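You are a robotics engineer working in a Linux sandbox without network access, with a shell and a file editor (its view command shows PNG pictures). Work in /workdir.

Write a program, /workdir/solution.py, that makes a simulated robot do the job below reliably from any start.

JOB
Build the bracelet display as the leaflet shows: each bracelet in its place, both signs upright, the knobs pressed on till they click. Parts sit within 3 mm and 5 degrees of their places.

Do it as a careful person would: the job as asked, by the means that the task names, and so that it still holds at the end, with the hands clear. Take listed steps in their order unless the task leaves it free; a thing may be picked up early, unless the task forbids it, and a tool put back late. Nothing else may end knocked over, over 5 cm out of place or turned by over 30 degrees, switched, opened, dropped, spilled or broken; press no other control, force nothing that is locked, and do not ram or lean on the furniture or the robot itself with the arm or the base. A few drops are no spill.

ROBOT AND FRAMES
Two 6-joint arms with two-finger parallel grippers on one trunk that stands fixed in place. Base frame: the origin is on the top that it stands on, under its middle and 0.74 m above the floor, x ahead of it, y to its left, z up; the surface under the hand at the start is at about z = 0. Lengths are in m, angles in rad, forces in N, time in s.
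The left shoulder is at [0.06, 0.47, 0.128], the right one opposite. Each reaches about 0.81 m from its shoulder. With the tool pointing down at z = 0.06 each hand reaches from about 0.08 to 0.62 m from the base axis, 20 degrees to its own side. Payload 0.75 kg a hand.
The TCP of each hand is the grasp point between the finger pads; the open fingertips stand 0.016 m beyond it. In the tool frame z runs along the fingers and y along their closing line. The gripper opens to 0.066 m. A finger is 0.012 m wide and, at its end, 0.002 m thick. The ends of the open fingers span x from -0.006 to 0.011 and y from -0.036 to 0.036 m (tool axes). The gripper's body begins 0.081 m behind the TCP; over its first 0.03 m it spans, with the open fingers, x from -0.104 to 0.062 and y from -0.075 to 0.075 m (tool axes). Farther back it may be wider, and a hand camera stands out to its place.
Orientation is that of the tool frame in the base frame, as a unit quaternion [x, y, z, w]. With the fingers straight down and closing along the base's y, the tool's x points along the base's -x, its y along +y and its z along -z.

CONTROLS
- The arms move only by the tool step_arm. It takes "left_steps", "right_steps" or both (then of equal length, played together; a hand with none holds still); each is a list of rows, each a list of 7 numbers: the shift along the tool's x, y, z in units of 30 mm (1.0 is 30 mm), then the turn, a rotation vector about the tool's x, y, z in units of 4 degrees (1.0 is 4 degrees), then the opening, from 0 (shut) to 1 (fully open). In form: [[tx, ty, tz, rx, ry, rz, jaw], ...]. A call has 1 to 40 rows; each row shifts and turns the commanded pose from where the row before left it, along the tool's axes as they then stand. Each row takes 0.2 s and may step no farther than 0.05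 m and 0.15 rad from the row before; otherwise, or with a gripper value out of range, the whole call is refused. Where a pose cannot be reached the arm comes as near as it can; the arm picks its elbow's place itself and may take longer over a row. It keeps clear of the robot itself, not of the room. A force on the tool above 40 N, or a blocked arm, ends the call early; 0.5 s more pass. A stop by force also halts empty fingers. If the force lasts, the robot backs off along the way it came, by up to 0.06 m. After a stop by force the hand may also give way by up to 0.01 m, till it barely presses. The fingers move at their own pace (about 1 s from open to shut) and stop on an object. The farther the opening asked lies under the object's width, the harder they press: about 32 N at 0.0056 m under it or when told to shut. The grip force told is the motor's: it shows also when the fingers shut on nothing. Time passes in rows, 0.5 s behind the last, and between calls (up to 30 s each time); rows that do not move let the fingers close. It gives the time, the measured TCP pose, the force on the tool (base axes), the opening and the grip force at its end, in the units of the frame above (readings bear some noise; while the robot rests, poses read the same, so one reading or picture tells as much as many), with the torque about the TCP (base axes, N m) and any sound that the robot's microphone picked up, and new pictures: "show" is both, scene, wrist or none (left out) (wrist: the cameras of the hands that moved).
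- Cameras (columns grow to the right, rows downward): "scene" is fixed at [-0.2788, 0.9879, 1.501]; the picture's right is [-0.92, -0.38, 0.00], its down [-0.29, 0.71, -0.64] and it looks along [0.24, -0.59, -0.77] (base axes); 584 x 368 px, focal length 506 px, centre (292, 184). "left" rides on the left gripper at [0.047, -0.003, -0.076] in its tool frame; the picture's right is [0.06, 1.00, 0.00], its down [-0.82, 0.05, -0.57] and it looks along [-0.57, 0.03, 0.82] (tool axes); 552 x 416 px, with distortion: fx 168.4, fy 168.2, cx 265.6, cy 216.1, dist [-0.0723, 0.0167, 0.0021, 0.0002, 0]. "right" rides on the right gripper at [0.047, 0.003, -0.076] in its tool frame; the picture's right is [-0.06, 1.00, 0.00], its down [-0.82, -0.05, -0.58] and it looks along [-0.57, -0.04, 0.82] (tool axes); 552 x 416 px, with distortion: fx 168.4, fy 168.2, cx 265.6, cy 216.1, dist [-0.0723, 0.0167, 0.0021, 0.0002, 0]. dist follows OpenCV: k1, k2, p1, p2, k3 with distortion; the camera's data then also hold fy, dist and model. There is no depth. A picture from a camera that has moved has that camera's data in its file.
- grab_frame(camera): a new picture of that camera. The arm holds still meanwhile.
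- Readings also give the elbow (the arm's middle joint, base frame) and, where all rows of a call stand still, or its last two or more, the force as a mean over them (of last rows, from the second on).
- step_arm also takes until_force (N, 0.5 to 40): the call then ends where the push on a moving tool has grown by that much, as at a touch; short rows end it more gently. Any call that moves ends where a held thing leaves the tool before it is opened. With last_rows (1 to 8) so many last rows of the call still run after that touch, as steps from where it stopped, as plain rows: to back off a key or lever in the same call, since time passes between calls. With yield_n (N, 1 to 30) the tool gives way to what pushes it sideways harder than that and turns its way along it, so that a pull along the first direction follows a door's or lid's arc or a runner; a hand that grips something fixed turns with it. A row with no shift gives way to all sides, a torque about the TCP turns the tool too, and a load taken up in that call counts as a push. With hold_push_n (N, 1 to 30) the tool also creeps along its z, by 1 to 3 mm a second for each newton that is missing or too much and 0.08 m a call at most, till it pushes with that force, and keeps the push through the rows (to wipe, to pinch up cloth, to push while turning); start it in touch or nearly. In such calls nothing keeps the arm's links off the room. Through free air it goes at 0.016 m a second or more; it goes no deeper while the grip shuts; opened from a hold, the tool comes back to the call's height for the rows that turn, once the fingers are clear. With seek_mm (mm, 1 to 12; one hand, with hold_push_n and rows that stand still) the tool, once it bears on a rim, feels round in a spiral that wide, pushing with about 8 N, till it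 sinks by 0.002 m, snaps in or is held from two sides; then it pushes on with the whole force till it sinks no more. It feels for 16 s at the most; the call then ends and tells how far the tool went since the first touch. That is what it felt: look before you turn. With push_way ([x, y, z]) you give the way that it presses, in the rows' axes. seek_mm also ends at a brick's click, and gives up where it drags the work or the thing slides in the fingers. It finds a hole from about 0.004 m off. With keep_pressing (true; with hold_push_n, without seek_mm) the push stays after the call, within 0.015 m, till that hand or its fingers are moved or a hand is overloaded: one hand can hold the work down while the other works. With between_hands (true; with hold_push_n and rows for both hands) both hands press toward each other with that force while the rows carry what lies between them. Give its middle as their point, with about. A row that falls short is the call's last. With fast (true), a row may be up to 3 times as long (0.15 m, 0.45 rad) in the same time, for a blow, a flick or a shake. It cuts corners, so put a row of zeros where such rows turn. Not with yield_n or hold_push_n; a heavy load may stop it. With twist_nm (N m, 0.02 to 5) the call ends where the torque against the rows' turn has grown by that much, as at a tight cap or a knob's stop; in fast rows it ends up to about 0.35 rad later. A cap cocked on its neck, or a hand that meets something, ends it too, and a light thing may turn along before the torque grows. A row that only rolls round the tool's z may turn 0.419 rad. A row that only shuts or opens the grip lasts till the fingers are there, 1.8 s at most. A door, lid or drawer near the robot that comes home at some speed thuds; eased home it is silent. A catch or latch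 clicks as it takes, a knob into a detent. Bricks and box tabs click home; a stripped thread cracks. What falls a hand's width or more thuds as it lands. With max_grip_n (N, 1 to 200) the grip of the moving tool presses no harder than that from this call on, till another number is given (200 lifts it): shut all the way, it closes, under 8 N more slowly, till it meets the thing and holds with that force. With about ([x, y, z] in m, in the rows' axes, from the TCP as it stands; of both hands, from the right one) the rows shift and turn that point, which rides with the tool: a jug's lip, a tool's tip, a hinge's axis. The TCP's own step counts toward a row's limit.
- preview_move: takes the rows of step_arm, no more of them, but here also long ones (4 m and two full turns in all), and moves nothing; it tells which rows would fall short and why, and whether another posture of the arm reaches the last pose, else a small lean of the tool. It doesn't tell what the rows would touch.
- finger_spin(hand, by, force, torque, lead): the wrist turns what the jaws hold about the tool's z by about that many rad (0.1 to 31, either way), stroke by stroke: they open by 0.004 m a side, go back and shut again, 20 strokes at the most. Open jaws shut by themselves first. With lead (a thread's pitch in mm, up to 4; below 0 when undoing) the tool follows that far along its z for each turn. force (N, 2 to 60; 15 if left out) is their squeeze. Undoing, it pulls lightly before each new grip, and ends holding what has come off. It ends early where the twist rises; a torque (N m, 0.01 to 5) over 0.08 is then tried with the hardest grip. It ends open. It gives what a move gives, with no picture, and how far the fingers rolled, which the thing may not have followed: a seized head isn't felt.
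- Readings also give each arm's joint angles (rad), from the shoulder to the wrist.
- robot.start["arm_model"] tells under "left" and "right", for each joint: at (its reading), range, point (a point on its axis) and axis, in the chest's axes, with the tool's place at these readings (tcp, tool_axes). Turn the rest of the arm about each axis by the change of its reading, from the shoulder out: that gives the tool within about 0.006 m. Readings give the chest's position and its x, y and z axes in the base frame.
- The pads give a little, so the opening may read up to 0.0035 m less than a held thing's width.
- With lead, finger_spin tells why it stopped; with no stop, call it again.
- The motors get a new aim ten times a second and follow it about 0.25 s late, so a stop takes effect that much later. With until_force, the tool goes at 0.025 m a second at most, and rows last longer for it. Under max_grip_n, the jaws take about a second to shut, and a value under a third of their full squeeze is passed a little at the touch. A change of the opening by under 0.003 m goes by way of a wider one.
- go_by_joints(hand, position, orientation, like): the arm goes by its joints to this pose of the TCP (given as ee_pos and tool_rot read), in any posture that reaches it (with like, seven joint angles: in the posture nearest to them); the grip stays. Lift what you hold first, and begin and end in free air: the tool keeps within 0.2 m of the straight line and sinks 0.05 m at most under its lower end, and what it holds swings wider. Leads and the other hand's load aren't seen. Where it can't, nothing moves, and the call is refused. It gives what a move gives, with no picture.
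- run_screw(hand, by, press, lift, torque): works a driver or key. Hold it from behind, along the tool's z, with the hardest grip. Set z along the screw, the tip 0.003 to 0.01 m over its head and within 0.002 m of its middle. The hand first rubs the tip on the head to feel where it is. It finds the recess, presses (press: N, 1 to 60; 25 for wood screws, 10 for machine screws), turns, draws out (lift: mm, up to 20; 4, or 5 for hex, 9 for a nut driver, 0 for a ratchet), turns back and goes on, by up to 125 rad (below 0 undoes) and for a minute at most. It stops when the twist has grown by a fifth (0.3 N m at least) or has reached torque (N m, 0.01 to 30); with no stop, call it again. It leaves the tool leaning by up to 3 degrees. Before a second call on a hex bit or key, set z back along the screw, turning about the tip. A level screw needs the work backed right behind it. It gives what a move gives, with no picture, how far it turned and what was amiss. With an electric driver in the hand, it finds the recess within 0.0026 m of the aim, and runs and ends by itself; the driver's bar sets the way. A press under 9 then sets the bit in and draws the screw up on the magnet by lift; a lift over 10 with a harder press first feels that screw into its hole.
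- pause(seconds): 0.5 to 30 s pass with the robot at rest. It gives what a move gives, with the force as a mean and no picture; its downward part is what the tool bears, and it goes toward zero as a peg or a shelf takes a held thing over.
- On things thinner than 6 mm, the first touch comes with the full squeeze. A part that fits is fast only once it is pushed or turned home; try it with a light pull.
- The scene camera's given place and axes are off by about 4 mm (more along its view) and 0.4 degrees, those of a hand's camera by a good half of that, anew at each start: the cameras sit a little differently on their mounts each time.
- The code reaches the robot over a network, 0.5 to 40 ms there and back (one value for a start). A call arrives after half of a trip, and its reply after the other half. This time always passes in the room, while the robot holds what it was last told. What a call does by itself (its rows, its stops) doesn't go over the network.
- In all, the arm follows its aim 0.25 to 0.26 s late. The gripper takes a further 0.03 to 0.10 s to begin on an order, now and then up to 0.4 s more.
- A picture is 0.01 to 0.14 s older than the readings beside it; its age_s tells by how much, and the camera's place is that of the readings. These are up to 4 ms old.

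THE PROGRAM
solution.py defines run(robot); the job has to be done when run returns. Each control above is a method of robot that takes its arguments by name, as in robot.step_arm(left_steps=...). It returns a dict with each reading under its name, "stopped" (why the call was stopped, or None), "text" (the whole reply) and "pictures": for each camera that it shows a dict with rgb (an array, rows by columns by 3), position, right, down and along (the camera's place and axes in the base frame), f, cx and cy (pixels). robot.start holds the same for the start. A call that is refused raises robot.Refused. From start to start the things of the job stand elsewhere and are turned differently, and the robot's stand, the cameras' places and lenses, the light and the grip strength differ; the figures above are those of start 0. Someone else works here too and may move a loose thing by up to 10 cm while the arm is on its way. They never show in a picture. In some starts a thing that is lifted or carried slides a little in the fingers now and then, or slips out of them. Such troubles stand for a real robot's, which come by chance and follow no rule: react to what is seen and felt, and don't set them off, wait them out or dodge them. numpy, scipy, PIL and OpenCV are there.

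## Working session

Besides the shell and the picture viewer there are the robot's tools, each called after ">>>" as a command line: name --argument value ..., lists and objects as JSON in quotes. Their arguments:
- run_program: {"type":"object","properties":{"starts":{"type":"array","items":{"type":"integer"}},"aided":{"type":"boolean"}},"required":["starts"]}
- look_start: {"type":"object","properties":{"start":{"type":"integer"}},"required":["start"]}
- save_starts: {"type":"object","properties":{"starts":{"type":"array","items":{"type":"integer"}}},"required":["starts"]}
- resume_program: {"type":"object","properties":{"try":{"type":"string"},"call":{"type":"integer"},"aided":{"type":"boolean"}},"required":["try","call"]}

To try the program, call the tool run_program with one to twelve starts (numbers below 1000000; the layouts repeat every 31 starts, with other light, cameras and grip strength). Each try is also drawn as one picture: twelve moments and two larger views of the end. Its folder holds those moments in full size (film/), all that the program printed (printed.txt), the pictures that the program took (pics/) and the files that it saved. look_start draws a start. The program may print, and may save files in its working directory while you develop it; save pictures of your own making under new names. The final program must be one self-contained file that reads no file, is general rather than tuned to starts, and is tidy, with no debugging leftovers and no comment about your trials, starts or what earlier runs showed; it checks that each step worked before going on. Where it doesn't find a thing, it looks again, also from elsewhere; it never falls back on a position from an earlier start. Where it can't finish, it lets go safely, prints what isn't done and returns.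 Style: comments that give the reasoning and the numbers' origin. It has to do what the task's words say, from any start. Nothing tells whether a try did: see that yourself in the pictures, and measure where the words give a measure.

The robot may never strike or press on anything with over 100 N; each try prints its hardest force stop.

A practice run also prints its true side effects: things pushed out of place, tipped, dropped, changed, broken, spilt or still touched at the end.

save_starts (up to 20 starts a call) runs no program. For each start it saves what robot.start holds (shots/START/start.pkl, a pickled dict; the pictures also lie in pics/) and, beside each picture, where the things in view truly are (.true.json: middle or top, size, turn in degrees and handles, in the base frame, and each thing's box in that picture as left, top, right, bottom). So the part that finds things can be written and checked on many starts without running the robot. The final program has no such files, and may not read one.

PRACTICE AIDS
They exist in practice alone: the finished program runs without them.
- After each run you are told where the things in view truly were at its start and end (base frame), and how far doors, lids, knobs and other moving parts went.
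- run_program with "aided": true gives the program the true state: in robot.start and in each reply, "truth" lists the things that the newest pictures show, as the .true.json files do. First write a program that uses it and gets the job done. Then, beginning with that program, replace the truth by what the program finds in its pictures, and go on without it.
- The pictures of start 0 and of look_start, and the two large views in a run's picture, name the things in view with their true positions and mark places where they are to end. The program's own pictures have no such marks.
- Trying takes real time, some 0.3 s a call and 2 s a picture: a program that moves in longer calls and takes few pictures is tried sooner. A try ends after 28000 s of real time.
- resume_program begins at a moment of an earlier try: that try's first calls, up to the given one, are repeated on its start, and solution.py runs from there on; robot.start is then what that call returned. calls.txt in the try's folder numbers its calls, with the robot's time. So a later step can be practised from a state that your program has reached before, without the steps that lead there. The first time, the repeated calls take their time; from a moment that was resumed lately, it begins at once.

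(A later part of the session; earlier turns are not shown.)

```bash
cd /workdir && cat src/10_core.py src/20_pictures.py src/22_ringfit.py
```

```text
import itertools

import cv2
import numpy as np
from scipy.optimize import least_squares
from scipy.spatial import cKDTree
from scipy.spatial.transform import Rotation

cv2.setNumThreads(1)
MM = 0.001
DEG = np.pi / 180
UP = np.array([0.0, 0.0, 1.0])


# ------------------------------------------------------------------ poses (4 x 4 matrices)

def unit(v):
    return v / np.maximum(np.linalg.norm(v, axis=-1, keepdims=True), 1e-12)


def wrap(angle):
    return (angle + np.pi) % (2 * np.pi) - np.pi


def turn(axis, angle):
    """Pose(s) turned about x, y or z (axis 0, 1, 2)."""
    angle = np.asarray(angle, float)
    pose = np.zeros(angle.shape + (4, 4))
    i, j = (axis + 1) % 3, (axis + 2) % 3
    pose[..., axis, axis] = pose[..., 3, 3] = 1
    pose[..., i, i] = pose[..., j, j] = np.cos(angle)
    pose[..., j, i] = np.sin(angle)
    pose[..., i, j] = -np.sin(angle)
    return pose


def shift(x=0.0, y=0.0, z=0.0):
    pose = np.tile(np.eye(4), np.broadcast(x, y, z).shape + (1, 1))
    pose[..., 0, 3], pose[..., 1, 3], pose[..., 2, 3] = x, y, z
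    return pose


def inverse(pose):
    return np.linalg.inv(pose)


def apply(pose, points):
    """Points moved by a pose; of several poses, each moves all the points."""
    place = pose[..., :3, 3]
    return points @ np.swapaxes(pose[..., :3, :3], -1, -2) + (place[..., None, :] if np.ndim(points) > 1 and pose.ndim > 2 else place)


def nudged(pose, step):
    """The pose shifted by step[:3] and turned about its own origin by step[3:], in outer axes."""
    out = shift(*np.moveaxis(pose[..., :3, 3] + step[..., :3], -1, 0))
    out[..., :3, :3] = Rotation.from_rotvec(step[..., 3:]).as_matrix() @ pose[..., :3, :3]
    return out


def difference(a, b):
    """The step with which nudged(b, step) is a."""
    turned = Rotation.from_matrix(a[..., :3, :3] @ np.swapaxes(b[..., :3, :3], -1, -2))
    return np.concatenate([a[..., :3, 3] - b[..., :3, 3], turned.as_rotvec()], -1)


def heading(pose):
    return np.arctan2(pose[..., 1, 0], pose[..., 0, 0])


def tilt(pose):
    return np.arccos(np.clip(pose[..., 2, 2], -1, 1))


def flat(x, y, yaw=0.0, z=0.0):
    return shift(x, y, z) @ turn(2, yaw)


def hand_pose(position, yaw=0.0, lean=0.0, roll=0.0):
    """Fingers down; with a lean they point ahead, towards the yaw, with the camera behind them."""
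    return shift(*position) @ turn(2, yaw) @ turn(1, np.pi - lean) @ turn(0, roll)


# ------------------------------------------------------------------ shapes (lists of convex pieces)

def box(x, y, z):
    return np.array([(a, b, c) for a in x for b in y for c in z]) * MM


def lathe(profile, sides=32):
    """A convex body of revolution from (radius, height) pairs in mm."""
    a = np.arange(sides) * 2 * np.pi / sides
    return np.vstack([np.c_[r * np.cos(a), r * np.sin(a), np.full(sides, z)] for r, z in profile]) * MM


def hoop(profile, count=20):
    """A ring with this convex section, cut into convex segments."""
    rim = lathe(profile, count).reshape(len(profile), count, 3)
    return [np.vstack([rim[:, k - 1], rim[:, k]]) for k in range(count)]


def rounded_box(x, y, z, radius):
    ball = unit(np.array([(a, b, c) for a in (0, 1, 2) for b in (0, 1, 2) for c in (0, 1, 2)][1:], float))
    signs = box((-1, 1), (-1, 1), (-1, 1)) / MM
    return np.vstack([corner + (ball - 1) * sign * radius * MM for corner, sign in zip(box(x, y, z), signs)])


# One finger in tool axes (mm), y counted outwards from its tip; triangulated from hand-camera pictures.
FINGER = [np.array(p) * MM for p in (
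    [(-1, 0, 16), (8.5, 0, 16), (9.3, 3, 14), (-1, 3, 14), (20, 6, -38), (20, 26, -38), (-26, 7, -50), (-26, 27, -50)],
    [(x, y, z) for y in (7, 28) for x, z in ((20, -38), (28, -48), (25, -59), (20, -81), (-19, -81), (-22, -59), (-26, -50))])]
# Straight edges of a finger's outline: two ends (mm), and the way to the background.
FINGER_EDGES = [((-1.9, 0.15, 12.5), (-23.6, 6.3, -46.0), (-1, 0, 0)), ((7.5, 0, 16.2), (0, -0.2, 15.6), (0, 0, 1)),
                ((9.3, 2.9, 13.4), (16.05, 17.6, -20.3), (1, 0, 0)), ((-18.4, 7.75, -60.4), (-18.45, 7.75, -66.4), (-1, 0, 0)),
                ((16.95, 7.5, -55.2), (5.95, 7.5, -55.2), (0, 0, 1))]
# Balls (x, y, z, radius) round a finger; and round the rail, the housing on the far side, the camera and the wrist,
# which are the task's figures, split up as the pictures show them.
FINGER_BALLS = np.array([(3.7, 1.5, 12, 4), (3, 4, 3, 6.5), (1.5, 7, -8, 9), (0, 10, -21, 13), (-2, 14, -37, 18), (0, 17, -62, 23)]) * MM
PALM_BALLS = np.array([(x, y, -98, 20) for x in (-12, 12) for y in (-58, -29, 0, 29, 58)] + [(48, 0, -88, 19), (45, 0, -115, 22)]
                      + [(x, 0, z, 32) for x in (-95, -62) for z in (-110, -130)] + [(0, 0, z, 42) for z in (-130, -165, -200)]) * MM
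TIP = np.array([3.7, 0, 16]) * MM      # middle of the fingertips
FULL_OPENING = 66 * MM


def fingers(opening):
    return [(piece + [0, opening / 2, 0]) * [1, side, 1] for side in (-1, 1) for piece in FINGER]


def moved(pose, balls):
    centres = apply(pose, balls[:, :3])
    return np.concatenate([centres, np.broadcast_to(balls[:, 3:], centres.shape[:-1] + (1,))], -1)


# ------------------------------------------------------------------ pictures

WORK_AREA = np.array([[-0.08, -0.60], [0.68, 0.40]])      # the part of the table that the hands can reach


def grid(low, high, cell):
    """Points (rows: y, columns: x) that cover a rectangle of the table."""
    x, y = np.meshgrid(np.arange(low[0], high[0], cell), np.arange(low[1], high[1], cell))
    return np.stack([x, y, 0 * x], -1)


def sample(image, pixels, way=cv2.INTER_LINEAR):
    pixels = pixels.astype(np.float32)
    return cv2.remap(image, pixels[..., 0], pixels[..., 1], way, borderMode=cv2.BORDER_REPLICATE)


class Paint:
    """Ranges of brightness, redness and yellowness (see View.colour); several ranges are alternatives."""

    SOFTNESS = np.float32([0.2, 0.05, 0.06])

    def __init__(self, *ranges, rough=False):
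        self.ranges, self.rough = np.float32(ranges), rough

    def match(self, colour):
        best = 0
        for low, high in self.ranges.transpose(0, 2, 1):
            beyond = (colour - np.clip(colour, low, high)) / self.SOFTNESS
            best = np.maximum(best, np.exp(-0.5 * (beyond ** 2).sum(-1)))
        return best

    def map(self, view):
        """How well each pixel matches. Braided cord is rough: its brightness varies by 4 % or more, the table's by 1 %."""
        colour = view.colour(view.rgb)
        if not self.rough:
            return self.match(colour)
        smooth = cv2.GaussianBlur(colour, (0, 0), 1.5)
        roughness = cv2.GaussianBlur(np.abs(colour - smooth)[..., 0], (0, 0), 1.2)
        return self.match(smooth) * np.clip(roughness / 0.02 - 0.75, 0, 1)


class View:
    """A hand camera's picture, with its lens and its camera's pose (x right, y down, z along the view)."""

    def __init__(self, picture, arm):
        self.rgb = np.asarray(picture["rgb"])
        self.focal = np.array([picture["f"], picture["fy"]])
        self.centre = np.array([picture["cx"], picture["cy"]])
        self.dist = np.array(picture["dist"], float)
        self.arm, self.joints, self.opening = arm, arm.joints.copy(), arm.opening
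        self.update()
        # Most of the work area is bare table: its colour, out of the shadows, tells exposure and colour cast.
        pixels = self.project(grid(*WORK_AREA, 0.015).reshape(-1, 3))
        seen = self.read(self.rgb, pixels[self.shows(pixels)]).astype(np.float32)
        seen = seen[np.argsort(seen.sum(1))][len(seen) // 2:len(seen) * 9 // 10]
        self.white = np.median(seen, axis=0) if len(seen) else np.float32([200, 200, 200])

    def update(self):
        """Take the camera's pose from the arm's calibration, and mask the fingers."""
        self.tool = self.arm.tool(self.joints)
        self.pose = self.tool @ self.arm.mount
        self.hidden = cv2.dilate(self.mask(fingers(self.opening), self.tool), np.ones((5, 5), np.uint8))
        self.hidden[-30:] = 1      # the palm may show along the lower border
        self.covers = {}

    def colour(self, rgb):
        """Brightness, redness and yellowness: logarithms of the ratios to the table, whose colour is thus (0, 0, 0)."""
        logs = np.log(np.maximum(rgb, 0) / self.white + np.float32(0.05)) - np.float32(0.05)
        return logs @ np.float32([[1 / 3, 1, 0.5], [1 / 3, -1, 0.5], [1 / 3, 0, -1]])

    def project(self, points):
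        p = (points - self.pose[:3, 3]) @ self.pose[:3, :3]
        # Points far outside the picture, or behind the camera, are held at three focal lengths.
        z = np.maximum(p[..., 2], np.hypot(p[..., 0], p[..., 1]) / 3 + 1e-9)
        x, y = p[..., 0] / z, p[..., 1] / z
        r2 = x * x + y * y
        k1, k2, p1, p2, k3 = self.dist
        a = 1 + r2 * (k1 + r2 * (k2 + r2 * k3))
        return np.stack([x * a + 2 * p1 * x * y + p2 * (r2 + 2 * x * x),
                         y * a + 2 * p2 * x * y + p1 * (r2 + 2 * y * y)], -1) * self.focal + self.centre

    def read(self, image, pixels):
        height, width = self.rgb.shape[:2]
        at = np.clip(np.rint(pixels).astype(int), 0, [width - 1, height - 1])
        return image[at[..., 1], at[..., 0]]

    def shows(self, pixels, hidden=None):
        height, width = self.rgb.shape[:2]
        inside = ((pixels >= 3) & (pixels <= [width - 4, height - 4])).all(-1)
        return inside & (self.read(self.hidden if hidden is None else hidden, pixels) == 0)

    def rims(self, pieces, pose, spacing):
        """For each piece, points round its silhouette, so many pixels apart, and the rim's direction there."""
        eye = apply(inverse(pose), self.pose[:3, 3])
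        for piece in pieces:
            rays = unit(piece - eye)
            x, y, z = ahead = unit(rays.sum(0))
            across = np.array([[-z, 0, x], [x * y, -x * x - z * z, y * z]])
            plane = np.float32(rays @ across.T / np.maximum(rays @ ahead, 1e-3)[:, None])
            corners = cv2.convexHull(plane, returnPoints=False)[:, 0]
            if cv2.contourArea(plane[corners], oriented=True) < 0:
                corners = corners[::-1]
            corners = np.append(corners, corners[0])
            arc = np.cumsum(np.append(0, np.linalg.norm(np.diff(rays[corners], axis=0), axis=1) + 1e-9))
            count = max(8, int(arc[-1] * self.focal[0] / spacing))
            at = (np.arange(count) + 0.5) * arc[-1] / count
            edge = np.searchsorted(arc, at) - 1
            along = np.diff(piece[corners], axis=0)[edge]
            points = piece[corners[edge]] + along * ((at - arc[edge]) / np.diff(arc)[edge])[:, None]
            yield apply(pose, points), unit(along) @ pose[:3, :3].T

    def filled(self, rims):
        mask = np.zeros(self.rgb.shape[:2], np.uint8)
        points = np.vstack(rims)
        ends = np.cumsum([len(rim) for rim in rims])[:-1]
        ahead = (points - self.pose[:3, 3]) @ self.pose[:3, 2] > 0
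        for polygon, shown in zip(np.split(np.rint(self.project(points) * 8).astype(np.int32), ends), np.split(ahead, ends)):
            if shown.any():
                cv2.fillPoly(mask, [polygon], 1, shift=3)
        return mask

    def mask(self, pieces, pose):
        return self.filled([points for points, _ in self.rims(pieces, pose, 1.5)])

    def covered(self, others):
        """The pixels that the fingers or these things may take up."""
        for thing in others:
            if self.covers.get(thing, [None])[0] is not thing.pose:
                self.covers[thing] = thing.pose, np.packbits(self.mask(thing.hull(), thing.pose))
        bits = np.bitwise_or.reduce([self.covers[thing][1] for thing in others] + [np.zeros(self.hidden.size // 8, np.uint8)])
        return self.hidden | cv2.dilate(np.unpackbits(bits).reshape(self.hidden.shape), np.ones((5, 5), np.uint8))

    def normals(self, points, along):
        pixels = self.project(points)
        return pixels, unit(self.project(points + 1e-4 * along) - pixels)[:, ::-1] * [1, -1]

    def outline(self, pieces, pose, hidden):
        """Points 3 pixels apart on the outline of all pieces together: in space, in the picture, and the outward normals."""
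        rims, along = zip(*self.rims(pieces, pose, 1))
        points = np.vstack(rims)[::3]
        pixels, normals = self.normals(points, np.vstack(along)[::3])
        keep = self.shows(pixels, hidden)
        if len(pieces) > 1:
            keep &= self.read(self.filled(rims), pixels + 1.8 * normals) == 0
        return points[keep], pixels[keep], normals[keep]

    def edges(self, pixels, normals, reach, paint):
        """Along each normal, the best edge within the reach (pixels) with the paint on its inner side; and how good it is, 0 to 1."""
        steps = np.arange(-reach - 2.5, reach + 2.6, 0.5)
        values = sample(self.rgb.astype(np.float32), pixels[:, None] + steps[:, None] * normals[:, None], cv2.INTER_CUBIC)
        slope = np.linalg.norm(values[:, 6:-2] - values[:, 2:-6], axis=2)      # over 2 pixels: about the blur's width
        peak = (slope[:, 1:-1] >= slope[:, 2:]) & (slope[:, 1:-1] > slope[:, :-2])
        match = paint.match(self.colour(values))
        contrast = slope[:, 1:-1] / (values[:, 5:-5].mean(2) + 0.2 * self.white.mean())
        merit = peak * contrast / (contrast + 0.15) * (0.15 + 0.85 * match[:, 1:-9]) * (1 - 0.75 * match[:, 9:-1])
        steps = steps[5:-5]
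        best = np.argmax(merit * (1 - 0.4 * np.abs(steps) / reach), axis=1)
        rows = np.arange(len(pixels))
        before, at, after = (slope[rows, best + k] for k in range(3))
        offset = steps[best] + np.clip(0.25 * (before - after) / np.minimum(before - 2 * at + after, -1e-6), -0.5, 0.5)
        return pixels + offset[:, None] * normals, merit[rows, best]


class Fit:
    """Moves a shape until its outline lies on the edges in the pictures.

    faces: (pieces, paint) pairs. spread: how far it may shift along and turn about the axes of frame (standard deviations).
    reach: how far off it may be at first, in pixels. others: things that may hide it.
    """

    def __init__(self, faces, pose, views, spread, reach, frame=None, others=()):
        self.faces, self.views, self.first = faces, views, pose
        self.frame = shift(*pose[:3, 3]) if frame is None else frame
        self.hidden = [view.covered(others) for view in views]
        self.step, self.prior = np.zeros(6), np.diag(np.array(spread, float) ** -2)
        self.pose, self.information, self.shown, self.support = pose, self.prior, 0, 0.0
        while reach > 3:
            self.improve(int(reach))
            reach *= 0.6
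        self.improve(3)
        self.improve(2)

    def at(self, step):
        return self.frame @ nudged(np.eye(4), step) @ inverse(self.frame) @ self.first

    def improve(self, reach):
        rows = []
        around = [self.at(self.step + 1e-5 * e) @ inverse(self.pose) for e in np.eye(6)]
        for view, hidden in zip(self.views, self.hidden):
            for pieces, paint in self.faces:
                points, pixels, normals = view.outline(pieces, self.pose, hidden)
                if len(points):
                    found, merit = view.edges(pixels, normals, reach, paint)
                    slopes = ((view.project(apply(np.array(around), points)) - pixels) * normals).sum(-1).T / 1e-5
                    rows.append(np.c_[slopes, ((found - pixels) * normals).sum(1), merit * view.shows(found, hidden)])
        if not rows:
            return
        rows = np.vstack(rows)
        slopes, gaps, trust = rows[:, :6], rows[:, 6], np.clip(rows[:, 7] / 0.4, 0, 1) ** 2
        change = np.zeros(6)
        for scale in np.geomspace(reach / 2, max(0.4, reach / 6), 8):      # far points count less and less
            weights = trust / (1 + ((gaps - slopes @ change) / scale) ** 2) / (1.2 * scale) ** 2
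            self.information = slopes.T @ (weights[:, None] * slopes) + self.prior
            change = np.linalg.solve(self.information, slopes.T @ (weights * gaps) - self.prior @ self.step)
        self.step = self.step + change
        self.pose = self.at(self.step)
        self.shown = len(rows)
        self.support = np.mean((np.abs(gaps - slopes @ change) < 1) * np.sqrt(trust))      # the share of the outline that is borne out

    def doubt(self):
        """The standard deviations that are left, in the order of the spread."""
        return np.sqrt(np.diag(np.linalg.inv(self.information)))


def search(views, paint, stencils, yaws, low, high, others=(), count=3):
    """The best places on the table for a pattern of paint, as (score, pose) pairs.

    stencils: (height, inside, outside); the last two tell of x and y (mm) whether the paint should be there, or should not.
    """
    margin, cell = (0.15, 5 * MM) if len(yaws) > 1 else (0.051, 3 * MM)      # the small things are the round ones
    points = grid(np.subtract(low, margin), np.add(high, margin), cell)
    matches = [paint.map(view) for view in views]
    hidden = [view.covered(others) for view in views]
    layers = []
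    for height, _, _ in stencils:
        total, weight = np.zeros((2, *points.shape[:2]), np.float32)
        for view, match, covered in zip(views, matches, hidden):
            pixels = view.project(points + height * MM * UP)
            nearness = view.shows(pixels, covered) * np.linalg.norm(points - view.pose[:3, 3], axis=-1) ** -6
            total += sample(match, pixels) * nearness
            weight += nearness
        layers.append((total / (weight + 1e-6), np.float32(weight > 0)))
    half = int(margin / cell)
    around = grid([-half, -half], [half + 1, half + 1], 1) * cell / MM
    scores = np.zeros((len(yaws), *points.shape[:2]), np.float32)
    for score, yaw in zip(scores, yaws):
        x, y, _ = np.moveaxis(apply(turn(2, -yaw), around), -1, 0)
        for (_, inside, outside), (layer, seen) in zip(stencils, layers):
            for sign, kernel in ((1, np.float32(inside(x, y))), (-1, np.float32(outside(x, y)))):
                if kernel.any():      # what is out of sight counts for nothing, but two thirds in sight are enough
                    shown = np.maximum(cv2.filter2D(seen, -1, kernel), 0.65 * kernel.sum())
                    score += sign * cv2.filter2D(layer, -1, kernel) / shown / len(stencils)
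    best = np.where(((points[..., :2] >= low) & (points[..., :2] <= high)).all(-1), scores.max(0), -1)
    places = []
    for _ in range(count):
        at = np.unravel_index(best.argmax(), best.shape)
        places.append((float(best[at]), flat(*points[at][:2], yaws[scores[:, at[0], at[1]].argmax()])))
        best[np.linalg.norm(points - points[at], axis=-1) < 0.02] = -1
    return places


RING = hoop([(23, 4), (23, 14), (25, 18), (28.6, 18), (30.7, 14), (30.7, 4), (28.6, 0), (25, 0)])
KNOT_ANGLES = np.arange(0, 360, 1.0) * DEG


def fit_ring(views, pose, others=(), reach=10 * MM):
    """Centre a bracelet in the plane of this pose and turn its x to the knot. Gives the pose, and how clearly ring and knot show.

    A braid has no clean outline, and the white and grey ones differ from the table mostly by their texture. So the look
    of ring and background is learnt on the spot, and the silhouette is moved to where the pixels look most like ring.
    """
    cell = 0.6 * MM
    half = int((0.046 + reach) / cell)
    plane = grid([-half, -half], [half + 1, half + 1], 1) * cell + 9 * MM * UP
    radius = np.hypot(plane[..., 0], plane[..., 1])

    def blur(image, size):
        return cv2.GaussianBlur(image, (0, 0), size * MM / cell)

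    hidden = [view.covered(others) for view in views]
    for reach in (reach, reach / 2, 2 * MM):
        steps = int(reach / cell)
        places, knots, clearness = 0, 0, []
        for view, covered in zip(views, hidden):
            pixels = view.project(apply(pose, plane))
            shown = view.shows(pixels, covered)
            colour = view.colour(sample(view.rgb, pixels))
            texture = np.log(blur(np.abs(blur(colour[..., 0], 0.5) - blur(colour[..., 0], 1.5)), 1.3) + 0.008)
            looks = np.dstack([blur(colour, 0.8), texture])
            ring = sample(view.mask(RING, pose).astype(np.float32), pixels)
            near = blur(ring, 1.5)
            inside, outside = shown & (near > 0.7), shown & (near < 0.1) & (radius < 0.048)
            if min(inside.sum(), outside.sum()) < 500:
                continue
            odds = blur(likelihood(looks, inside) - likelihood(looks, outside), 0.5)
            evidence = np.float32(np.tanh(odds / 2) * shown)
            places = places + cv2.matchTemplate(evidence, ring[steps:-steps, steps:-steps], cv2.TM_CCORR)
            beyond = evidence * (near < 0.3)
            knots = knots + cv2.filter2D(beyond, -1, np.float32(radius < 5.5 * MM)[half - 10:half + 11, half - 10:half + 11])
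            clearness.append((evidence[inside].mean() - evidence[outside].mean()) / 2)
        if not clearness:
            return pose, 0.0, 0.0
        places = cv2.resize(places, None, fx=3, fy=3, interpolation=cv2.INTER_CUBIC)
        row, column = (np.array(np.unravel_index(places.argmax(), places.shape)) - 1) / 3 - steps
        pose = pose @ shift(column * cell, row * cell)
    circle = [half + column, half + row] + 33 * MM / cell * np.c_[np.cos(KNOT_ANGLES), np.sin(KNOT_ANGLES)]
    knots = sample(knots, circle[None])[0] * (cell / MM) ** 2 / len(clearness)
    angle = KNOT_ANGLES[knots.argmax()]
    lead = knots.max() - knots[np.abs(wrap(KNOT_ANGLES - angle)) > 20 * DEG].max()      # mm² more than anywhere else
    weights = np.maximum(knots - knots.max() + 15, 0) * (np.abs(wrap(KNOT_ANGLES - angle)) < 12 * DEG)
    angle += weights @ wrap(KNOT_ANGLES - angle) / weights.sum()
    return pose @ turn(2, angle), float(np.mean(clearness)), float(lead)


def likelihood(looks, among):
    """Log density of each pixel's looks under a heavy-tailed bell that is fitted to the chosen pixels."""
    chosen = looks[among]
    spread = np.cov(chosen.T) + np.diag([0.05, 0.006, 0.008, 0.1]) ** 2
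    gaps = looks - chosen.mean(0)
    return -0.5 * np.log(np.linalg.det(spread)) - 6 * np.log1p(((gaps @ np.linalg.inv(spread)) * gaps).sum(-1) / 8)
```

```bash
cd /workdir && cat src/25_parts.py
```

```text
# ------------------------------------------------------------------ the parts (mm; measured in pictures)

WALNUT = Paint([(-1.7, -0.55), (0.07, 0.45), (-0.08, 0.4)])
BEECH = Paint([(-0.9, -0.1), (0.12, 0.35), (0.25, 0.6)])
BRASS = Paint([(-1.3, -0.2), (0.12, 0.3), (0.65, 1.5)])
BLACK = Paint([(-3, -1.0), (-0.15, 0.1), (-0.3, 0.1)])
CREAM = Paint([(-0.8, 0.4), (0.0, 0.15), (0.02, 0.25)])
TABLE = Paint([(-0.5, 0.5), (-0.06, 0.06), (-0.12, 0.1)])
CORDS = {"purple": Paint([(-1.8, -0.5), (0.12, 0.4), (-0.8, -0.33)]), "teal": Paint([(-1.8, -0.6), (-1.1, -0.35), (-0.7, -0.2)]),
         "pink": Paint([(-1.3, -0.2), (0.45, 0.9), (-0.12, 0.06)]), "yellow": Paint([(-1.5, -0.4), (0.05, 0.2), (0.6, 1.5)]),
         "grey": Paint([(-1.2, -0.6), (-0.09, 0), (-0.2, -0.03)], rough=True),
         "white": Paint([(-0.4, 0.1), (-0.06, 0.02), (-0.1, 0.02)], rough=True)}


def rectangle(length, width, band=0, middle=0):
    """A stencil's area: a rectangle, or a band round it."""
    def area(x, y):
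        beyond = np.maximum(np.abs(x - middle) - length / 2, np.abs(y) - width / 2)
        return (beyond > 0) & (beyond < band) if band else beyond < 0
    return area


def annuli(*bounds):
    return lambda x, y: np.any([(np.hypot(x, y) >= inner) & (np.hypot(x, y) < outer) for inner, outer in bounds], axis=0)


class Solid:
    """A block or a round post to keep clear of, as it stands in its thing's axes."""

    def __init__(self, low, high, length=0, width=0, radius=0, x=0, y=0, lean=0):
        self.pose = turn(1, lean) @ shift(x * MM, y * MM, (low + high) / 2 * MM)
        self.half, self.radius = np.array([length, width, high - low]) / 2 * MM, radius * MM
        ends = (low - high) / 2, (high - low) / 2
        self.hull = apply(self.pose, lathe([(radius, z) for z in ends], 12) if radius else
                          box((-length / 2, length / 2), (-width / 2, width / 2), ends))

    def distance(self, pose, points):
        beyond = np.abs(apply(inverse(pose @ self.pose), points)) - self.half
        x, y, z = beyond[..., 0], beyond[..., 1], beyond[..., 2]
        side = np.hypot(np.maximum(x, 0), np.maximum(y, 0)) + np.minimum(np.maximum(x, y), 0) - self.radius
        return np.hypot(np.maximum(side, 0), np.maximum(z, 0)) + np.minimum(np.maximum(side, z), 0)

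    def balls(self):
        """Balls (x, y, z, radius) that fill it, well enough."""
        half = self.half + [self.radius, self.radius, 0]
        radius = max(half.min(), 6 * MM)
        axes = [np.linspace(-reach, reach, int(np.ceil(1.3 * reach / radius)) + 1) for reach in np.maximum(half - radius, 0)]
        centres = apply(self.pose, np.array(list(itertools.product(*axes))))
        return np.c_[centres, np.full(len(centres), radius)]


class Thing:
    """Something on the table. Its origin is the middle of its underside; its pose is None while it is not known."""

    yaws = [0.0]       # at which its stencils are tried
    spread = [10 * MM, 10 * MM, 0.7 * MM, 0.004, 0.004, 0.15]
    enough = 0.5       # the least support with which it counts as seen

    def __init__(self, name):
        self.name, self.pose = name, None

    def hull(self):
        return [solid.hull for solid in self.solids]

    def guesses(self, pose):
        """The ways it may lie where the stencils have found it."""
        return [pose]

    def measure(self, views, pose, others, reach, spread=None):
        """The pose within the reach (m) that fits the pictures best, and its support."""
        distance = min(np.linalg.norm(view.pose[:3, 3] - pose[:3, 3]) for view in views)
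        fit = Fit(self.faces, pose, views, self.spread if spread is None else spread,
                  min(16, reach * views[0].focal[0] / distance), others=others)
        return fit.pose, fit.support * min(1, fit.shown / 15)


class Base(Thing):
    """x points to its back; the price slot is at its front."""

    PEGS = [shift(14 * MM, side * 62 * MM, 22 * MM) for side in (1, -1)]      # left and right, as seen from the front
    paint = WALNUT
    faces = [([rounded_box((-60, 60), (-115, 115), (1.2, 20.9), 3.5)], WALNUT)] + [
        ([apply(peg, lathe([(6, -1), (6, 20.8), (4.5, 22.8)], 16))], BEECH) for peg in PEGS]
    stencils, yaws = [(15, rectangle(112, 222), rectangle(130, 240, 20))], np.arange(0, 180, 6) * DEG
    solids = [Solid(0, 22, 120, 230), Solid(0, 31, 14, 59, x=-44.5)] + [Solid(0, 44, radius=6, x=14, y=y) for y in (62, -62)]

    def guesses(self, pose):
        return [pose, pose @ turn(2, np.pi)]


class Leaflet(Thing):
    """The tent card, which leans back. Its origin lies under its dark print of the display from above."""

    LEAN = 26 * DEG
    paint = WALNUT
    faces = [([apply(turn(1, LEAN), box((0, 0.1), (-65.5, 65.5), (13, 81)))], WALNUT)]
    stencils = [(z, rectangle(6, 125, middle=0.49 * z), lambda x, y, z=z: (np.abs(x - 0.49 * z) < 4) & (np.abs(np.abs(y) - 80) < 10))
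                for z in (18, 30, 67)] + [(z, lambda x, y: x > np.inf, rectangle(6, 125, middle=0.49 * z)) for z in (3, 82)]
    yaws = np.arange(-30, 31, 6) * DEG
    solids = [Solid(0, 297, 60, 420, x=30, y=103, lean=LEAN), Solid(0, 150, 100, 420, x=143, y=103)]


class Holder(Thing):
    """The stand in which the two signs come, 30 mm to either side of its middle."""

    SLOTS = {"header sign": shift(0, 30 * MM, 10 * MM), "price sign": shift(0, -30 * MM, 10 * MM)}
    paint = Paint([(-1.3, -0.4), (0.08, 0.3), (0.05, 0.4)])
    faces = [([box((-42, 42), (-45, 45), (0, 7))], paint), ([box((-35, 35), (28.5, 31.5), (10, 60))], BLACK)]
    stencils, yaws = [(7, rectangle(78, 84), rectangle(92, 98, 15))], np.arange(0, 180, 10) * DEG
    solids = [Solid(0, 19, 84, 90)]

    def guesses(self, pose):
        return [pose @ turn(2, k * np.pi / 2) for k in range(4)]


YAWS = np.arange(24) * 15 * DEG
LEANS = np.array([-12, 0, 12, 24, 36]) * DEG


class Grip:
    """A way to hold a part (mm), at each of the YAWS and LEANS: the height of the fingertips, the width between them, and
    how far they open. within: how far the hand's yaw may be from the given one, or its opposite. lean: the best, and the scale."""

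    def __init__(self, height, width, opening, yaw=0, within=90, lean=(0, 35), extra=0.0):
        self.height, self.width, self.opening = height * MM, width * MM, opening * MM
        self.grasps = flat(0, 0, YAWS[:, None], self.height) @ turn(1, np.pi - LEANS) @ shift(*-TIP)
        askew = np.abs(wrap(2 * (YAWS[:, None] - yaw * DEG))) / 2 / DEG
        self.dislike = np.where(askew < within + 1, extra + ((LEANS / DEG - lean[0]) / lean[1]) ** 2, np.inf)


class Part(Thing):
    """A thing that is to be mounted. place: its pose in the base's axes. depth: how far it goes down into or over what takes it."""

    stands = True                   # whether it can be put down on the table
    turns = range(24)               # by which steps of 15 degrees it may be turned in its place
    play = [3 * MM, 0.4 * MM, 3 * MM, 0.02, 0.1, 0.02]      # how it may shift and turn in the fingers (tool axes)

    def __init__(self, name, place, depth):
        super().__init__(name)
        self.place, self.depth, self.mounted, self.failed = place, depth * MM, False, []

    def rise(self, grip):
        """How far above the grasp the fingertips pass 25 mm over it."""
        return np.vstack(self.hull())[:, 2].max() + 25 * MM - grip.height

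    def measure_held(self, view, held):
        """Its pose in the tool's axes, and the support."""
        fit = Fit(self.faces, view.tool @ held, [view], self.play, 12, view.tool @ shift(*TIP))
        return inverse(view.tool) @ fit.pose, fit.support


class Roll(Part):
    grips = [Grip(50, 36, 58, lean=(24, 24))]      # leaning, the camera sees past it to the peg
    paint = BEECH
    faces = [([lathe([(18, 0), (18, 69), (12.3, 76)]), lathe([(4.9, 76), (4.9, 86.3)], 16),
               lathe([(3.4, 86), (3.4, 95), (1.5, 97)], 16)], BEECH)]
    stencils = [(z, annuli((0, 15)), annuli((24, 36))) for z in (10, 35, 60)]
    solids = [Solid(0, 75, radius=18), Solid(0, 97, radius=5)]


class Knob(Part):
    grips = [Grip(5, 22, 40)]
    paint = BRASS
    faces = [([lathe([(11, 0), (11, 14), (9, 18), (6.3, 21)])], BRASS)]
    stencils = [(10, annuli((0, 9)), annuli((17, 26)))]
    solids = [Solid(0, 21, radius=11)]


class Bracelet(Part):
    """x points to its knot."""

    grips, turns = [Grip(5, 62, 66, within=45)], [0]      # from outside, and not on the knot
    stencils = [(9, annuli((24, 30)), annuli((0, 14), (40, 48)))]
    solids = [Solid(0, 18, radius=32), Solid(3, 15, radius=6, x=33)]

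    def __init__(self, colour, peg, layer, knot):
        super().__init__(colour + " bracelet", peg @ flat(0, 0, (180 + knot) * DEG, 18 * MM * layer), 97 - 18 * layer)
        self.paint = CORDS[colour]
        self.faces = [(RING, self.paint)]

    def measure(self, views, pose, others, reach, spread=None):
        pose, clearness, self.knot_shown = fit_ring(views, pose, others, reach)
        circle = apply(pose, lathe([(27, 9), (27, 15)], 60))
        matches = [view.read(self.paint.map(view), pixels[view.shows(pixels)]) for view in views for pixels in [view.project(circle)]]
        return pose, clearness * np.mean(np.concatenate(matches + [[0]]))

    def measure_held(self, view, held):
        """Seen aslant, the ring hides its knot; but it can't turn between the fingers anyway."""
        pose, support = self.measure([view], view.tool @ held, (), 6 * MM)
        return inverse(view.tool) @ pose @ turn(2, -heading(inverse(view.tool @ held) @ pose)), support


class Bar(Part):
    """x runs along it. It is held by the rails on its top, so that the fingers stay clear of whatever it lies on."""

    grips, turns = [Grip(12, 13, 30, within=0, lean=(0, 17))], [0, 12]
    paint = WALNUT
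    faces = [([box((-82.5, 82.5), y, (0, 7.7)) for y in ((-14.1, -6), (6, 14.1))] + [box((-39, 39), (-6.7, 6.7), (7, 18.7))]
              + [box(x, (-7, 7), (0, 7.7)) for x in ((-82.5, -68), (-56, 56), (68, 82.5))]
              + [piece + [x * MM, 0, 0] for x in (-62, 62) for piece in hoop([(5.5, 0), (5.5, 7.7), (9, 7.7), (9, 0)], 10)], WALNUT)]
    stencils, yaws = [(12, rectangle(156, 22), rectangle(175, 40, 12))], np.arange(0, 180, 4) * DEG
    solids = [Solid(0, 8, 165, 28.4), Solid(0, 19, 78, 13.4)]
    spread = [10 * MM] * 3 + [0.15] * 3

    def guesses(self, pose):
        """It may lie flat, or lean on its rest along its length or across."""
        return [pose @ shift(z=7 * MM) @ turn(0, roll * DEG) @ turn(1, pitch * DEG)
                for roll, pitch in ((0, 0), (0, 10), (0, -10), (30, 0), (-30, 0))]


class Sign(Part):
    """It stands upright, with x along its width. Both of its sides are printed."""

    turns, stands = [0, 12], False
    spread = [3 * MM, 3 * MM, 0.7 * MM, 0.005, 0.005, 0.05]

    def __init__(self, name, place, length, height, paint):
        super().__init__(name, place, 9)
        self.paint = paint
        self.grips = [Grip(height - 18, 3, 18, within=0)] + [Grip(height - 20, length, length + 14, 90, 0)] * (length < 53)
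        self.faces = [([box((-length / 2, length / 2), (-1.5, 1.5), (0, height))], paint)]
        self.solids = [Solid(0, height, length, 3)]


def parts_in_order():
    """The leaflet's steps 2 to 8. Its knots point to the front, turned by so many degrees to the right."""
    left, right = Base.PEGS
    bar = flat(14 * MM, 0, np.pi / 2, 100 * MM)
    return ([Roll("display roll", peg, 22) for peg in Base.PEGS]
            + [Bracelet("purple", left, 0, 25), Bracelet("teal", right, 0, -25), Bracelet("pink", left, 1, 0),
               Bracelet("yellow", right, 1, 0), Bracelet("white", left, 2, -25), Bracelet("grey", right, 2, 25)]
            + [Bar("top bar", bar, 19)] + [Knob("brass knob", peg @ shift(z=88 * MM), 9) for peg in Base.PEGS]
            + [Sign("price sign", flat(-44.5 * MM, 0, np.pi / 2, 22 * MM), 50, 40, CREAM),
               Sign("header sign", bar @ shift(z=10 * MM), 70, 50, BLACK)])
```

```bash
cd /workdir && cat src/30_arm.py src/40_calibration.py
```

```text
# ------------------------------------------------------------------ an arm

class Interrupted(Exception):
    """A move ended early: by force, or because the held thing left the fingers."""


class Arm:
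    """Kinematics and motion. Joint angles are as the motors read them; poses are the true ones."""

    JOINTS = [0, 1, 3, 4, 5, 6]      # the third of the seven listed joints does not move

    def __init__(self, robot, side):
        self.robot, self.side = robot, side
        start = robot.start
        model = start["arm_model"][side]
        points = np.array(model["point"])
        self.shoulder = points[1] + start["chest position"]
        upper = points[3] - points[1]
        self.upper, self.fore = np.linalg.norm(upper), np.linalg.norm(points[5] - points[3])
        self.hand = np.linalg.norm(model["tcp"] - points[5])
        self.sign = np.where([1, 0, 0, 1, 0, 1], np.sign(model["axis"][0][2]), 1.0)      # the left arm is mirrored
        waist = self.sign[0] * model["at"][0]
        self.crook = np.arctan2(upper[:2] @ [np.cos(waist), np.sin(waist)], upper[2]) - model["at"][1]
        self.limits = np.array(model["range"])[self.JOINTS]
        self.offsets = np.zeros(6)      # true angles less read ones; calibration finds them
        self.take(start)
        # The task's figures for the camera's mount; calibration refines it.
        self.given_mount = shift(47 * MM, 2.9 * MM * self.sign[0], -75.4 * MM)
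        self.given_mount[:3, :3] = Rotation.from_matrix(np.array(
            [[-0.06, -0.817, -0.5736], [0.9982, -0.049, -0.0348], [0, -0.5746, 0.8184]])
            * np.outer([1, self.sign[0], 1], [self.sign[0], 1, 1])).as_matrix()
        self.mount = self.given_mount
        self.command = self.joints.copy()
        self.command_known = False
        self.way = np.ones(6)           # which way each joint was last driven
        self.learnt = np.zeros((2, 6))  # what the lag has beyond the usual, for each way
        self.jaw, self.parked = 1.0, False

    def take(self, reply):
        self.reply = reply
        joints = np.array(reply[self.side + "_joint angles"])[self.JOINTS]
        # The tool's pose is told more finely than the angles (0.1 mm against 1.5 mrad), so it is used to refine them.
        pose = shift(*reply[self.side + "_ee_pos"])
        pose[:3, :3] = Rotation.from_quat(reply[self.side + "_tool_rot"]).as_matrix()
        gaps = difference(self.forward(joints + 1e-6 * np.eye(7, 6, -1)), pose) / np.repeat([0.1 * MM, 0.7e-3], 3)
        slopes = (gaps[1:] - gaps[0]) / 1e-6
        self.joints = joints - np.linalg.solve(slopes @ slopes.T + np.eye(6) / 1.5e-3 ** 2, slopes @ gaps[0])
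        self.opening = reply[self.side + "_grip_width"]

    def forward(self, angles):
        q = np.moveaxis(angles * self.sign, -1, 0)
        return (shift(*self.shoulder) @ turn(2, q[0]) @ turn(1, q[1] + self.crook) @ shift(z=self.upper)
                @ turn(1, q[2] - self.crook) @ shift(z=self.fore)
                @ turn(2, q[3]) @ turn(1, q[4]) @ turn(2, q[5]) @ shift(z=self.hand))

    def tool(self, joints=None):
        return self.forward((self.joints if joints is None else joints) + self.offsets)

    def balls(self, joints, opening, load=None):
        """Balls round the hand with its load (given in tool axes), and round the forearm and the upper arm."""
        finger = FINGER_BALLS + [0, opening / 2, 0, 0]
        tool = self.tool(joints)
        hand = moved(tool, np.vstack([finger, finger * [1, -1, 1, 1], PALM_BALLS] + ([] if load is None else [load])))
        elbow = apply(shift(*self.shoulder) @ turn(2, self.sign[0] * joints[..., 0]) @ turn(1, joints[..., 1] + self.crook), self.upper * UP)
        wrist = apply(tool, -self.hand * UP)
        links = [np.insert(a + share * (b - a), 3, 0.04, -1) for a, b in ((wrist, elbow), (elbow, self.shoulder)) for share in (0.2, 0.4, 0.6, 0.8, 1)]
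        return hand, np.stack(links[:5], -2), np.stack(links[5:], -2)

    def solve(self, pose):
        """Joints (elbow up) for the pose(s), and the room left to the nearest limit in rad; below 0: out of reach."""
        wrist = pose[..., :3, 3] - self.hand * pose[..., :3, 2] - self.shoulder
        waist, radius = np.arctan2(wrist[..., 1], wrist[..., 0]), np.hypot(wrist[..., 0], wrist[..., 1])
        cosine = ((wrist ** 2).sum(-1) - self.upper ** 2 - self.fore ** 2) / (2 * self.upper * self.fore)
        bend = np.arccos(np.clip(cosine, -1, 1))
        rise = np.arctan2(radius, wrist[..., 2]) - np.arctan2(self.fore * np.sin(bend), self.upper + self.fore * np.cos(bend))
        rest = turn(1, -rise - bend) @ turn(2, -waist) @ pose
        joints = self.sign * np.stack([waist, rise - self.crook, bend + self.crook, np.arctan2(rest[..., 1, 2], rest[..., 0, 2]),
                                       np.arccos(np.clip(rest[..., 2, 2], -1, 1)), np.arctan2(rest[..., 2, 1], -rest[..., 2, 0])], -1)
        joints = joints - self.offsets
        room = np.minimum(joints - self.limits[:, 0], self.limits[:, 1] - joints).min(-1) - 0.06      # 0.06: the largest lag
        # A nearly straight elbow or wrist turns small moves into wide swings.
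        room = np.minimum(room, np.minimum((np.where(cosine < 1, bend, 1 - cosine) - 0.4) / 3, joints[..., 4] - 0.3))
        return joints, np.minimum(room, 1.9 - np.abs(joints[..., 3]))

    def lag(self, joints, way):
        """How far a command has to lead the joints that are driven this way: sag and friction, as measured in free air."""
        radius = self.upper * np.sin(joints[1] + self.crook) + self.fore * np.sin(joints[1] + joints[2])
        sag = np.array([0, -49 * radius, -5, 0, 0, 0])
        friction = np.array([3, 11 + 17 * radius, 9, 3, 3, 3.5])
        return (sag + way * friction) / 1000 + np.where(way > 0, *self.learnt)

    def rows_to(self, command):
        """The rows that take the commanded pose to these joint angles."""
        for count in itertools.count(int(np.abs(command - self.command).sum() / 0.3) + 1):
            poses = self.forward(np.linspace(self.command, command, count + 1))
            steps = inverse(poses[:-1]) @ poses[1:]
            shifts, turns = steps[:, :3, 3], Rotation.from_matrix(steps[:, :3, :3]).as_rotvec()
            if np.linalg.norm(shifts, axis=1).max() < 0.045 and np.linalg.norm(turns, axis=1).max() < 0.14:      # a row's limits
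                break
        rows = np.c_[shifts / 0.03, turns / (4 * DEG), np.full(count, self.jaw)].tolist()
        self.command = command
        return rows

    def send(self, rows, **options):
        for first in range(0, len(rows), 40):
            last_part = first + 40 >= len(rows)
            self.take(self.robot.step_arm(**{self.side + "_steps": rows[first:first + 40]}, **(options if last_part else {})))
            if self.reply["stopped"] or "short" in self.reply["text"]:
                self.lose_command()
                raise Interrupted(self.reply["stopped"] or "a pose was not reached")

    def lose_command(self):
        """The robot has moved the commanded pose by itself: guess it, until anchor() sets it anew."""
        self.command = self.joints + (self.lag(self.joints, self.way) + self.lag(self.joints, -self.way)) / 2
        self.command_known = False

    def anchor(self):
        """Rows are relative; go_by_joints is absolute, so it makes the commanded pose known. Free air only."""
        if not self.command_known:
            pose = self.forward(self.command)
            try:
                self.take(self.robot.go_by_joints(hand=self.side, position=pose[:3, 3].tolist(), like=np.insert(self.command, 2, 0).tolist(),
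                                                  orientation=Rotation.from_matrix(pose[:3, :3]).as_quat().tolist()))
                self.command_known = not self.reply["stopped"]
            except self.robot.Refused:
                pass

    def follow(self, path, still=0, **options):
        """Drive through these joint angles, each joint led by its lag."""
        rows, last = [], self.joints
        for joints in path:
            moving = np.abs(joints - last) > 0.0015      # one encoder count
            self.way = np.where(moving, np.sign(joints - last), self.way)
            last = np.where(moving, joints, last)
            rows += self.rows_to(joints + self.lag(joints, self.way))
        self.send(rows + [[0.0] * 6 + [float(self.jaw)]] * still, **options)

    def line(self, pose, step=0.02, start=None):
        """Joints along the straight line to the pose."""
        start = self.tool() if start is None else start
        way = difference(pose, start)
        count = int(max(np.linalg.norm(way[:3]) / step, np.linalg.norm(way[3:]) / 0.12)) + 1
        joints, room = self.solve(np.array([nudged(start, way * k / count) for k in range(1, count + 1)]))
        if room.min() < -0.05 or np.abs(np.diff(joints, axis=0)).max(initial=0) > 1:
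            raise Interrupted("a pose is out of reach")
        return joints

    def learn(self, goal, gain):
        """What is left to the goal in free air is lag that wasn't allowed for."""
        rows = (self.way < 0).astype(int), np.arange(6)
        self.learnt[rows] = np.clip(self.learnt[rows] + gain * (goal - self.joints), -0.02, 0.02)

    def settle(self, pose, point=TIP, within=1.0 * MM, height=1.5 * MM, tries=8):
        """Come to rest in free air with this point of the tool at its place; gives the error left."""
        goal = self.solve(pose)[0]
        for attempt in range(tries + 1):
            error = apply(self.tool(), point) - apply(pose, point)
            askew = np.linalg.norm(difference(self.tool(), pose)[3:])
            if attempt == tries or (np.hypot(*error[:2]) < within and abs(error[2]) < height and askew < 0.7 * DEG):
                return error
            if attempt:
                self.learn(goal, 0.6)
            self.follow([goal])

    def grip(self, opening, still=1, **options):
        self.jaw = np.clip(opening / FULL_OPENING, 0, 1)
        self.send([[0.0] * 6 + [float(self.jaw)]] * still, **options)

    def look(self):
        return View(self.robot.grab_frame(camera=self.side)["pictures"][self.side], self)


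# ------------------------------------------------------------------ calibration

class Calibration:
    """Finds each arm's joint offsets and its camera's mount.

    The fingers' outline ties the camera to the tool. The base, a plate of known size that lies flat on the table,
    is the target: seen from several postures, it has to come out at one place.
    """

    def __init__(self, arms):
        self.arms = arms
        self.mounts = {arm: np.zeros(6) for arm in arms}
        self.places = []         # x, y and yaw of the base; a new one whenever it has been moved
        self.evidence = []       # (arm, place, misfit as a function of the arm's values and the base's pose, weight)
        for arm in arms:         # the fingertips lie no more than "some millimetres" from where they are read
            def stray(own, base, arm=arm, joints=arm.joints):
                return (arm.forward(joints + own[:, :6]) - arm.forward(joints))[:, :3, 3]
            self.evidence.append((arm, None, stray, np.eye(3) / (4 * MM) ** 2))

    def see_fingers(self, view):
        """Fit the mount to the straight edges of the fingers."""
        arm = view.arm
        points, along, outwards = [], [], []
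        for side in (-1, 1):
            for a, b, out in FINGER_EDGES:
                count = int(np.linalg.norm(np.subtract(b, a)) / 5) + 4
                points.append((np.linspace(a, b, count) * MM + [0, view.opening / 2, 0]) * [1, side, 1])
                along += [unit(points[-1][-1] - points[-1][0])] * count
                outwards += [out] * count
        points, along, outwards = np.vstack(points), np.array(along), np.array(outwards)

        def seen(step, points):
            view.pose = nudged(arm.given_mount, step)
            return view.project(points)

        step, spread = self.mounts[arm], np.repeat([2 * MM, 0.2 * DEG], 3)      # the task's figures for the mount's error
        for reach in (16, 12, 8, 5, 3, 3):
            pixels = seen(step, points)
            normals = view.normals(points, along)[1]
            normals *= np.sign(((view.project(points + 1e-4 * outwards) - pixels) * normals).sum(1))[:, None]
            found, merit = view.edges(pixels, normals, reach, BLACK)
            scale = max(0.3, reach / 6)
            result = least_squares(lambda s: np.r_[((seen(s, points) - found) * normals).sum(1) * (merit > 0.25) / scale, s / spread / 2],
                                   step, loss="cauchy", x_scale=spread)
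            step = result.x
        good = np.mean((np.abs(result.fun[:-6]) < 2) & (merit > 0.25)) > 0.5
        if good:
            self.evidence.append((arm, None, lambda own, base: own[:, 6:] - step, result.jac.T @ result.jac / 4))
            self.solve()
        view.update()
        return good

    def see_base(self, view, fit):
        """Add the base's pose as this picture shows it."""
        arm, joints, seen = view.arm, view.joints, inverse(view.pose) @ fit.pose

        def misfit(own, base):
            return difference(arm.forward(joints + own[:, :6]) @ nudged(arm.given_mount, own[:, 6:]) @ seen, base)

        noise = np.diag(np.repeat([0.4 * MM, 1.2e-3], 3) ** 2)      # what the encoders' counts leave open
        self.evidence.append((arm, len(self.places) - 1, misfit, np.linalg.inv(np.linalg.inv(fit.information) + noise)))
        self.solve()

    def base(self):
        return flat(*self.places[-1])

    def solve(self):
        # The task's 2 to 6 degrees at the tool come mostly from the two rolling joints of the wrist.
        spread = np.tile([0.02, 0.01, 0.01, 0.04, 0.02, 0.04] + [2 * MM] * 3 + [0.2 * DEG] * 3, len(self.arms))
        values = np.concatenate([np.r_[arm.offsets, self.mounts[arm]] for arm in self.arms] + self.places)
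        prior = np.diag(np.r_[spread ** -2, np.full(3 * len(self.places), 1e-9)])
        nudges = np.vstack([np.zeros(len(values)), 1e-6 * np.eye(len(values))])
        for _ in range(6):
            matrix, pull = prior.copy(), -prior @ values
            own, places = np.split(values + nudges, [len(spread)], axis=1)
            for arm, place, misfit, weight in self.evidence:
                base = None if place is None else flat(*places[:, 3 * place:3 * place + 3].T)
                misfits = misfit(own[:, 12 * self.arms.index(arm):][:, :12], base)
                slopes = (misfits[1:] - misfits[0]) / 1e-6
                weight = weight / np.sqrt(1 + misfits[0] @ weight @ misfits[0] / 16)      # no picture pulls harder than one of 4 sigma
                matrix += slopes @ weight @ slopes.T
                pull -= slopes @ weight @ misfits[0]
            values = values + np.linalg.solve(matrix, pull)
        for arm, own in zip(self.arms, values[:len(spread)].reshape(-1, 12)):
            arm.offsets, self.mounts[arm], arm.mount = own[:6], own[6:], nudged(arm.given_mount, own[6:])
        self.places = list(values[len(spread):].reshape(-1, 3))
```

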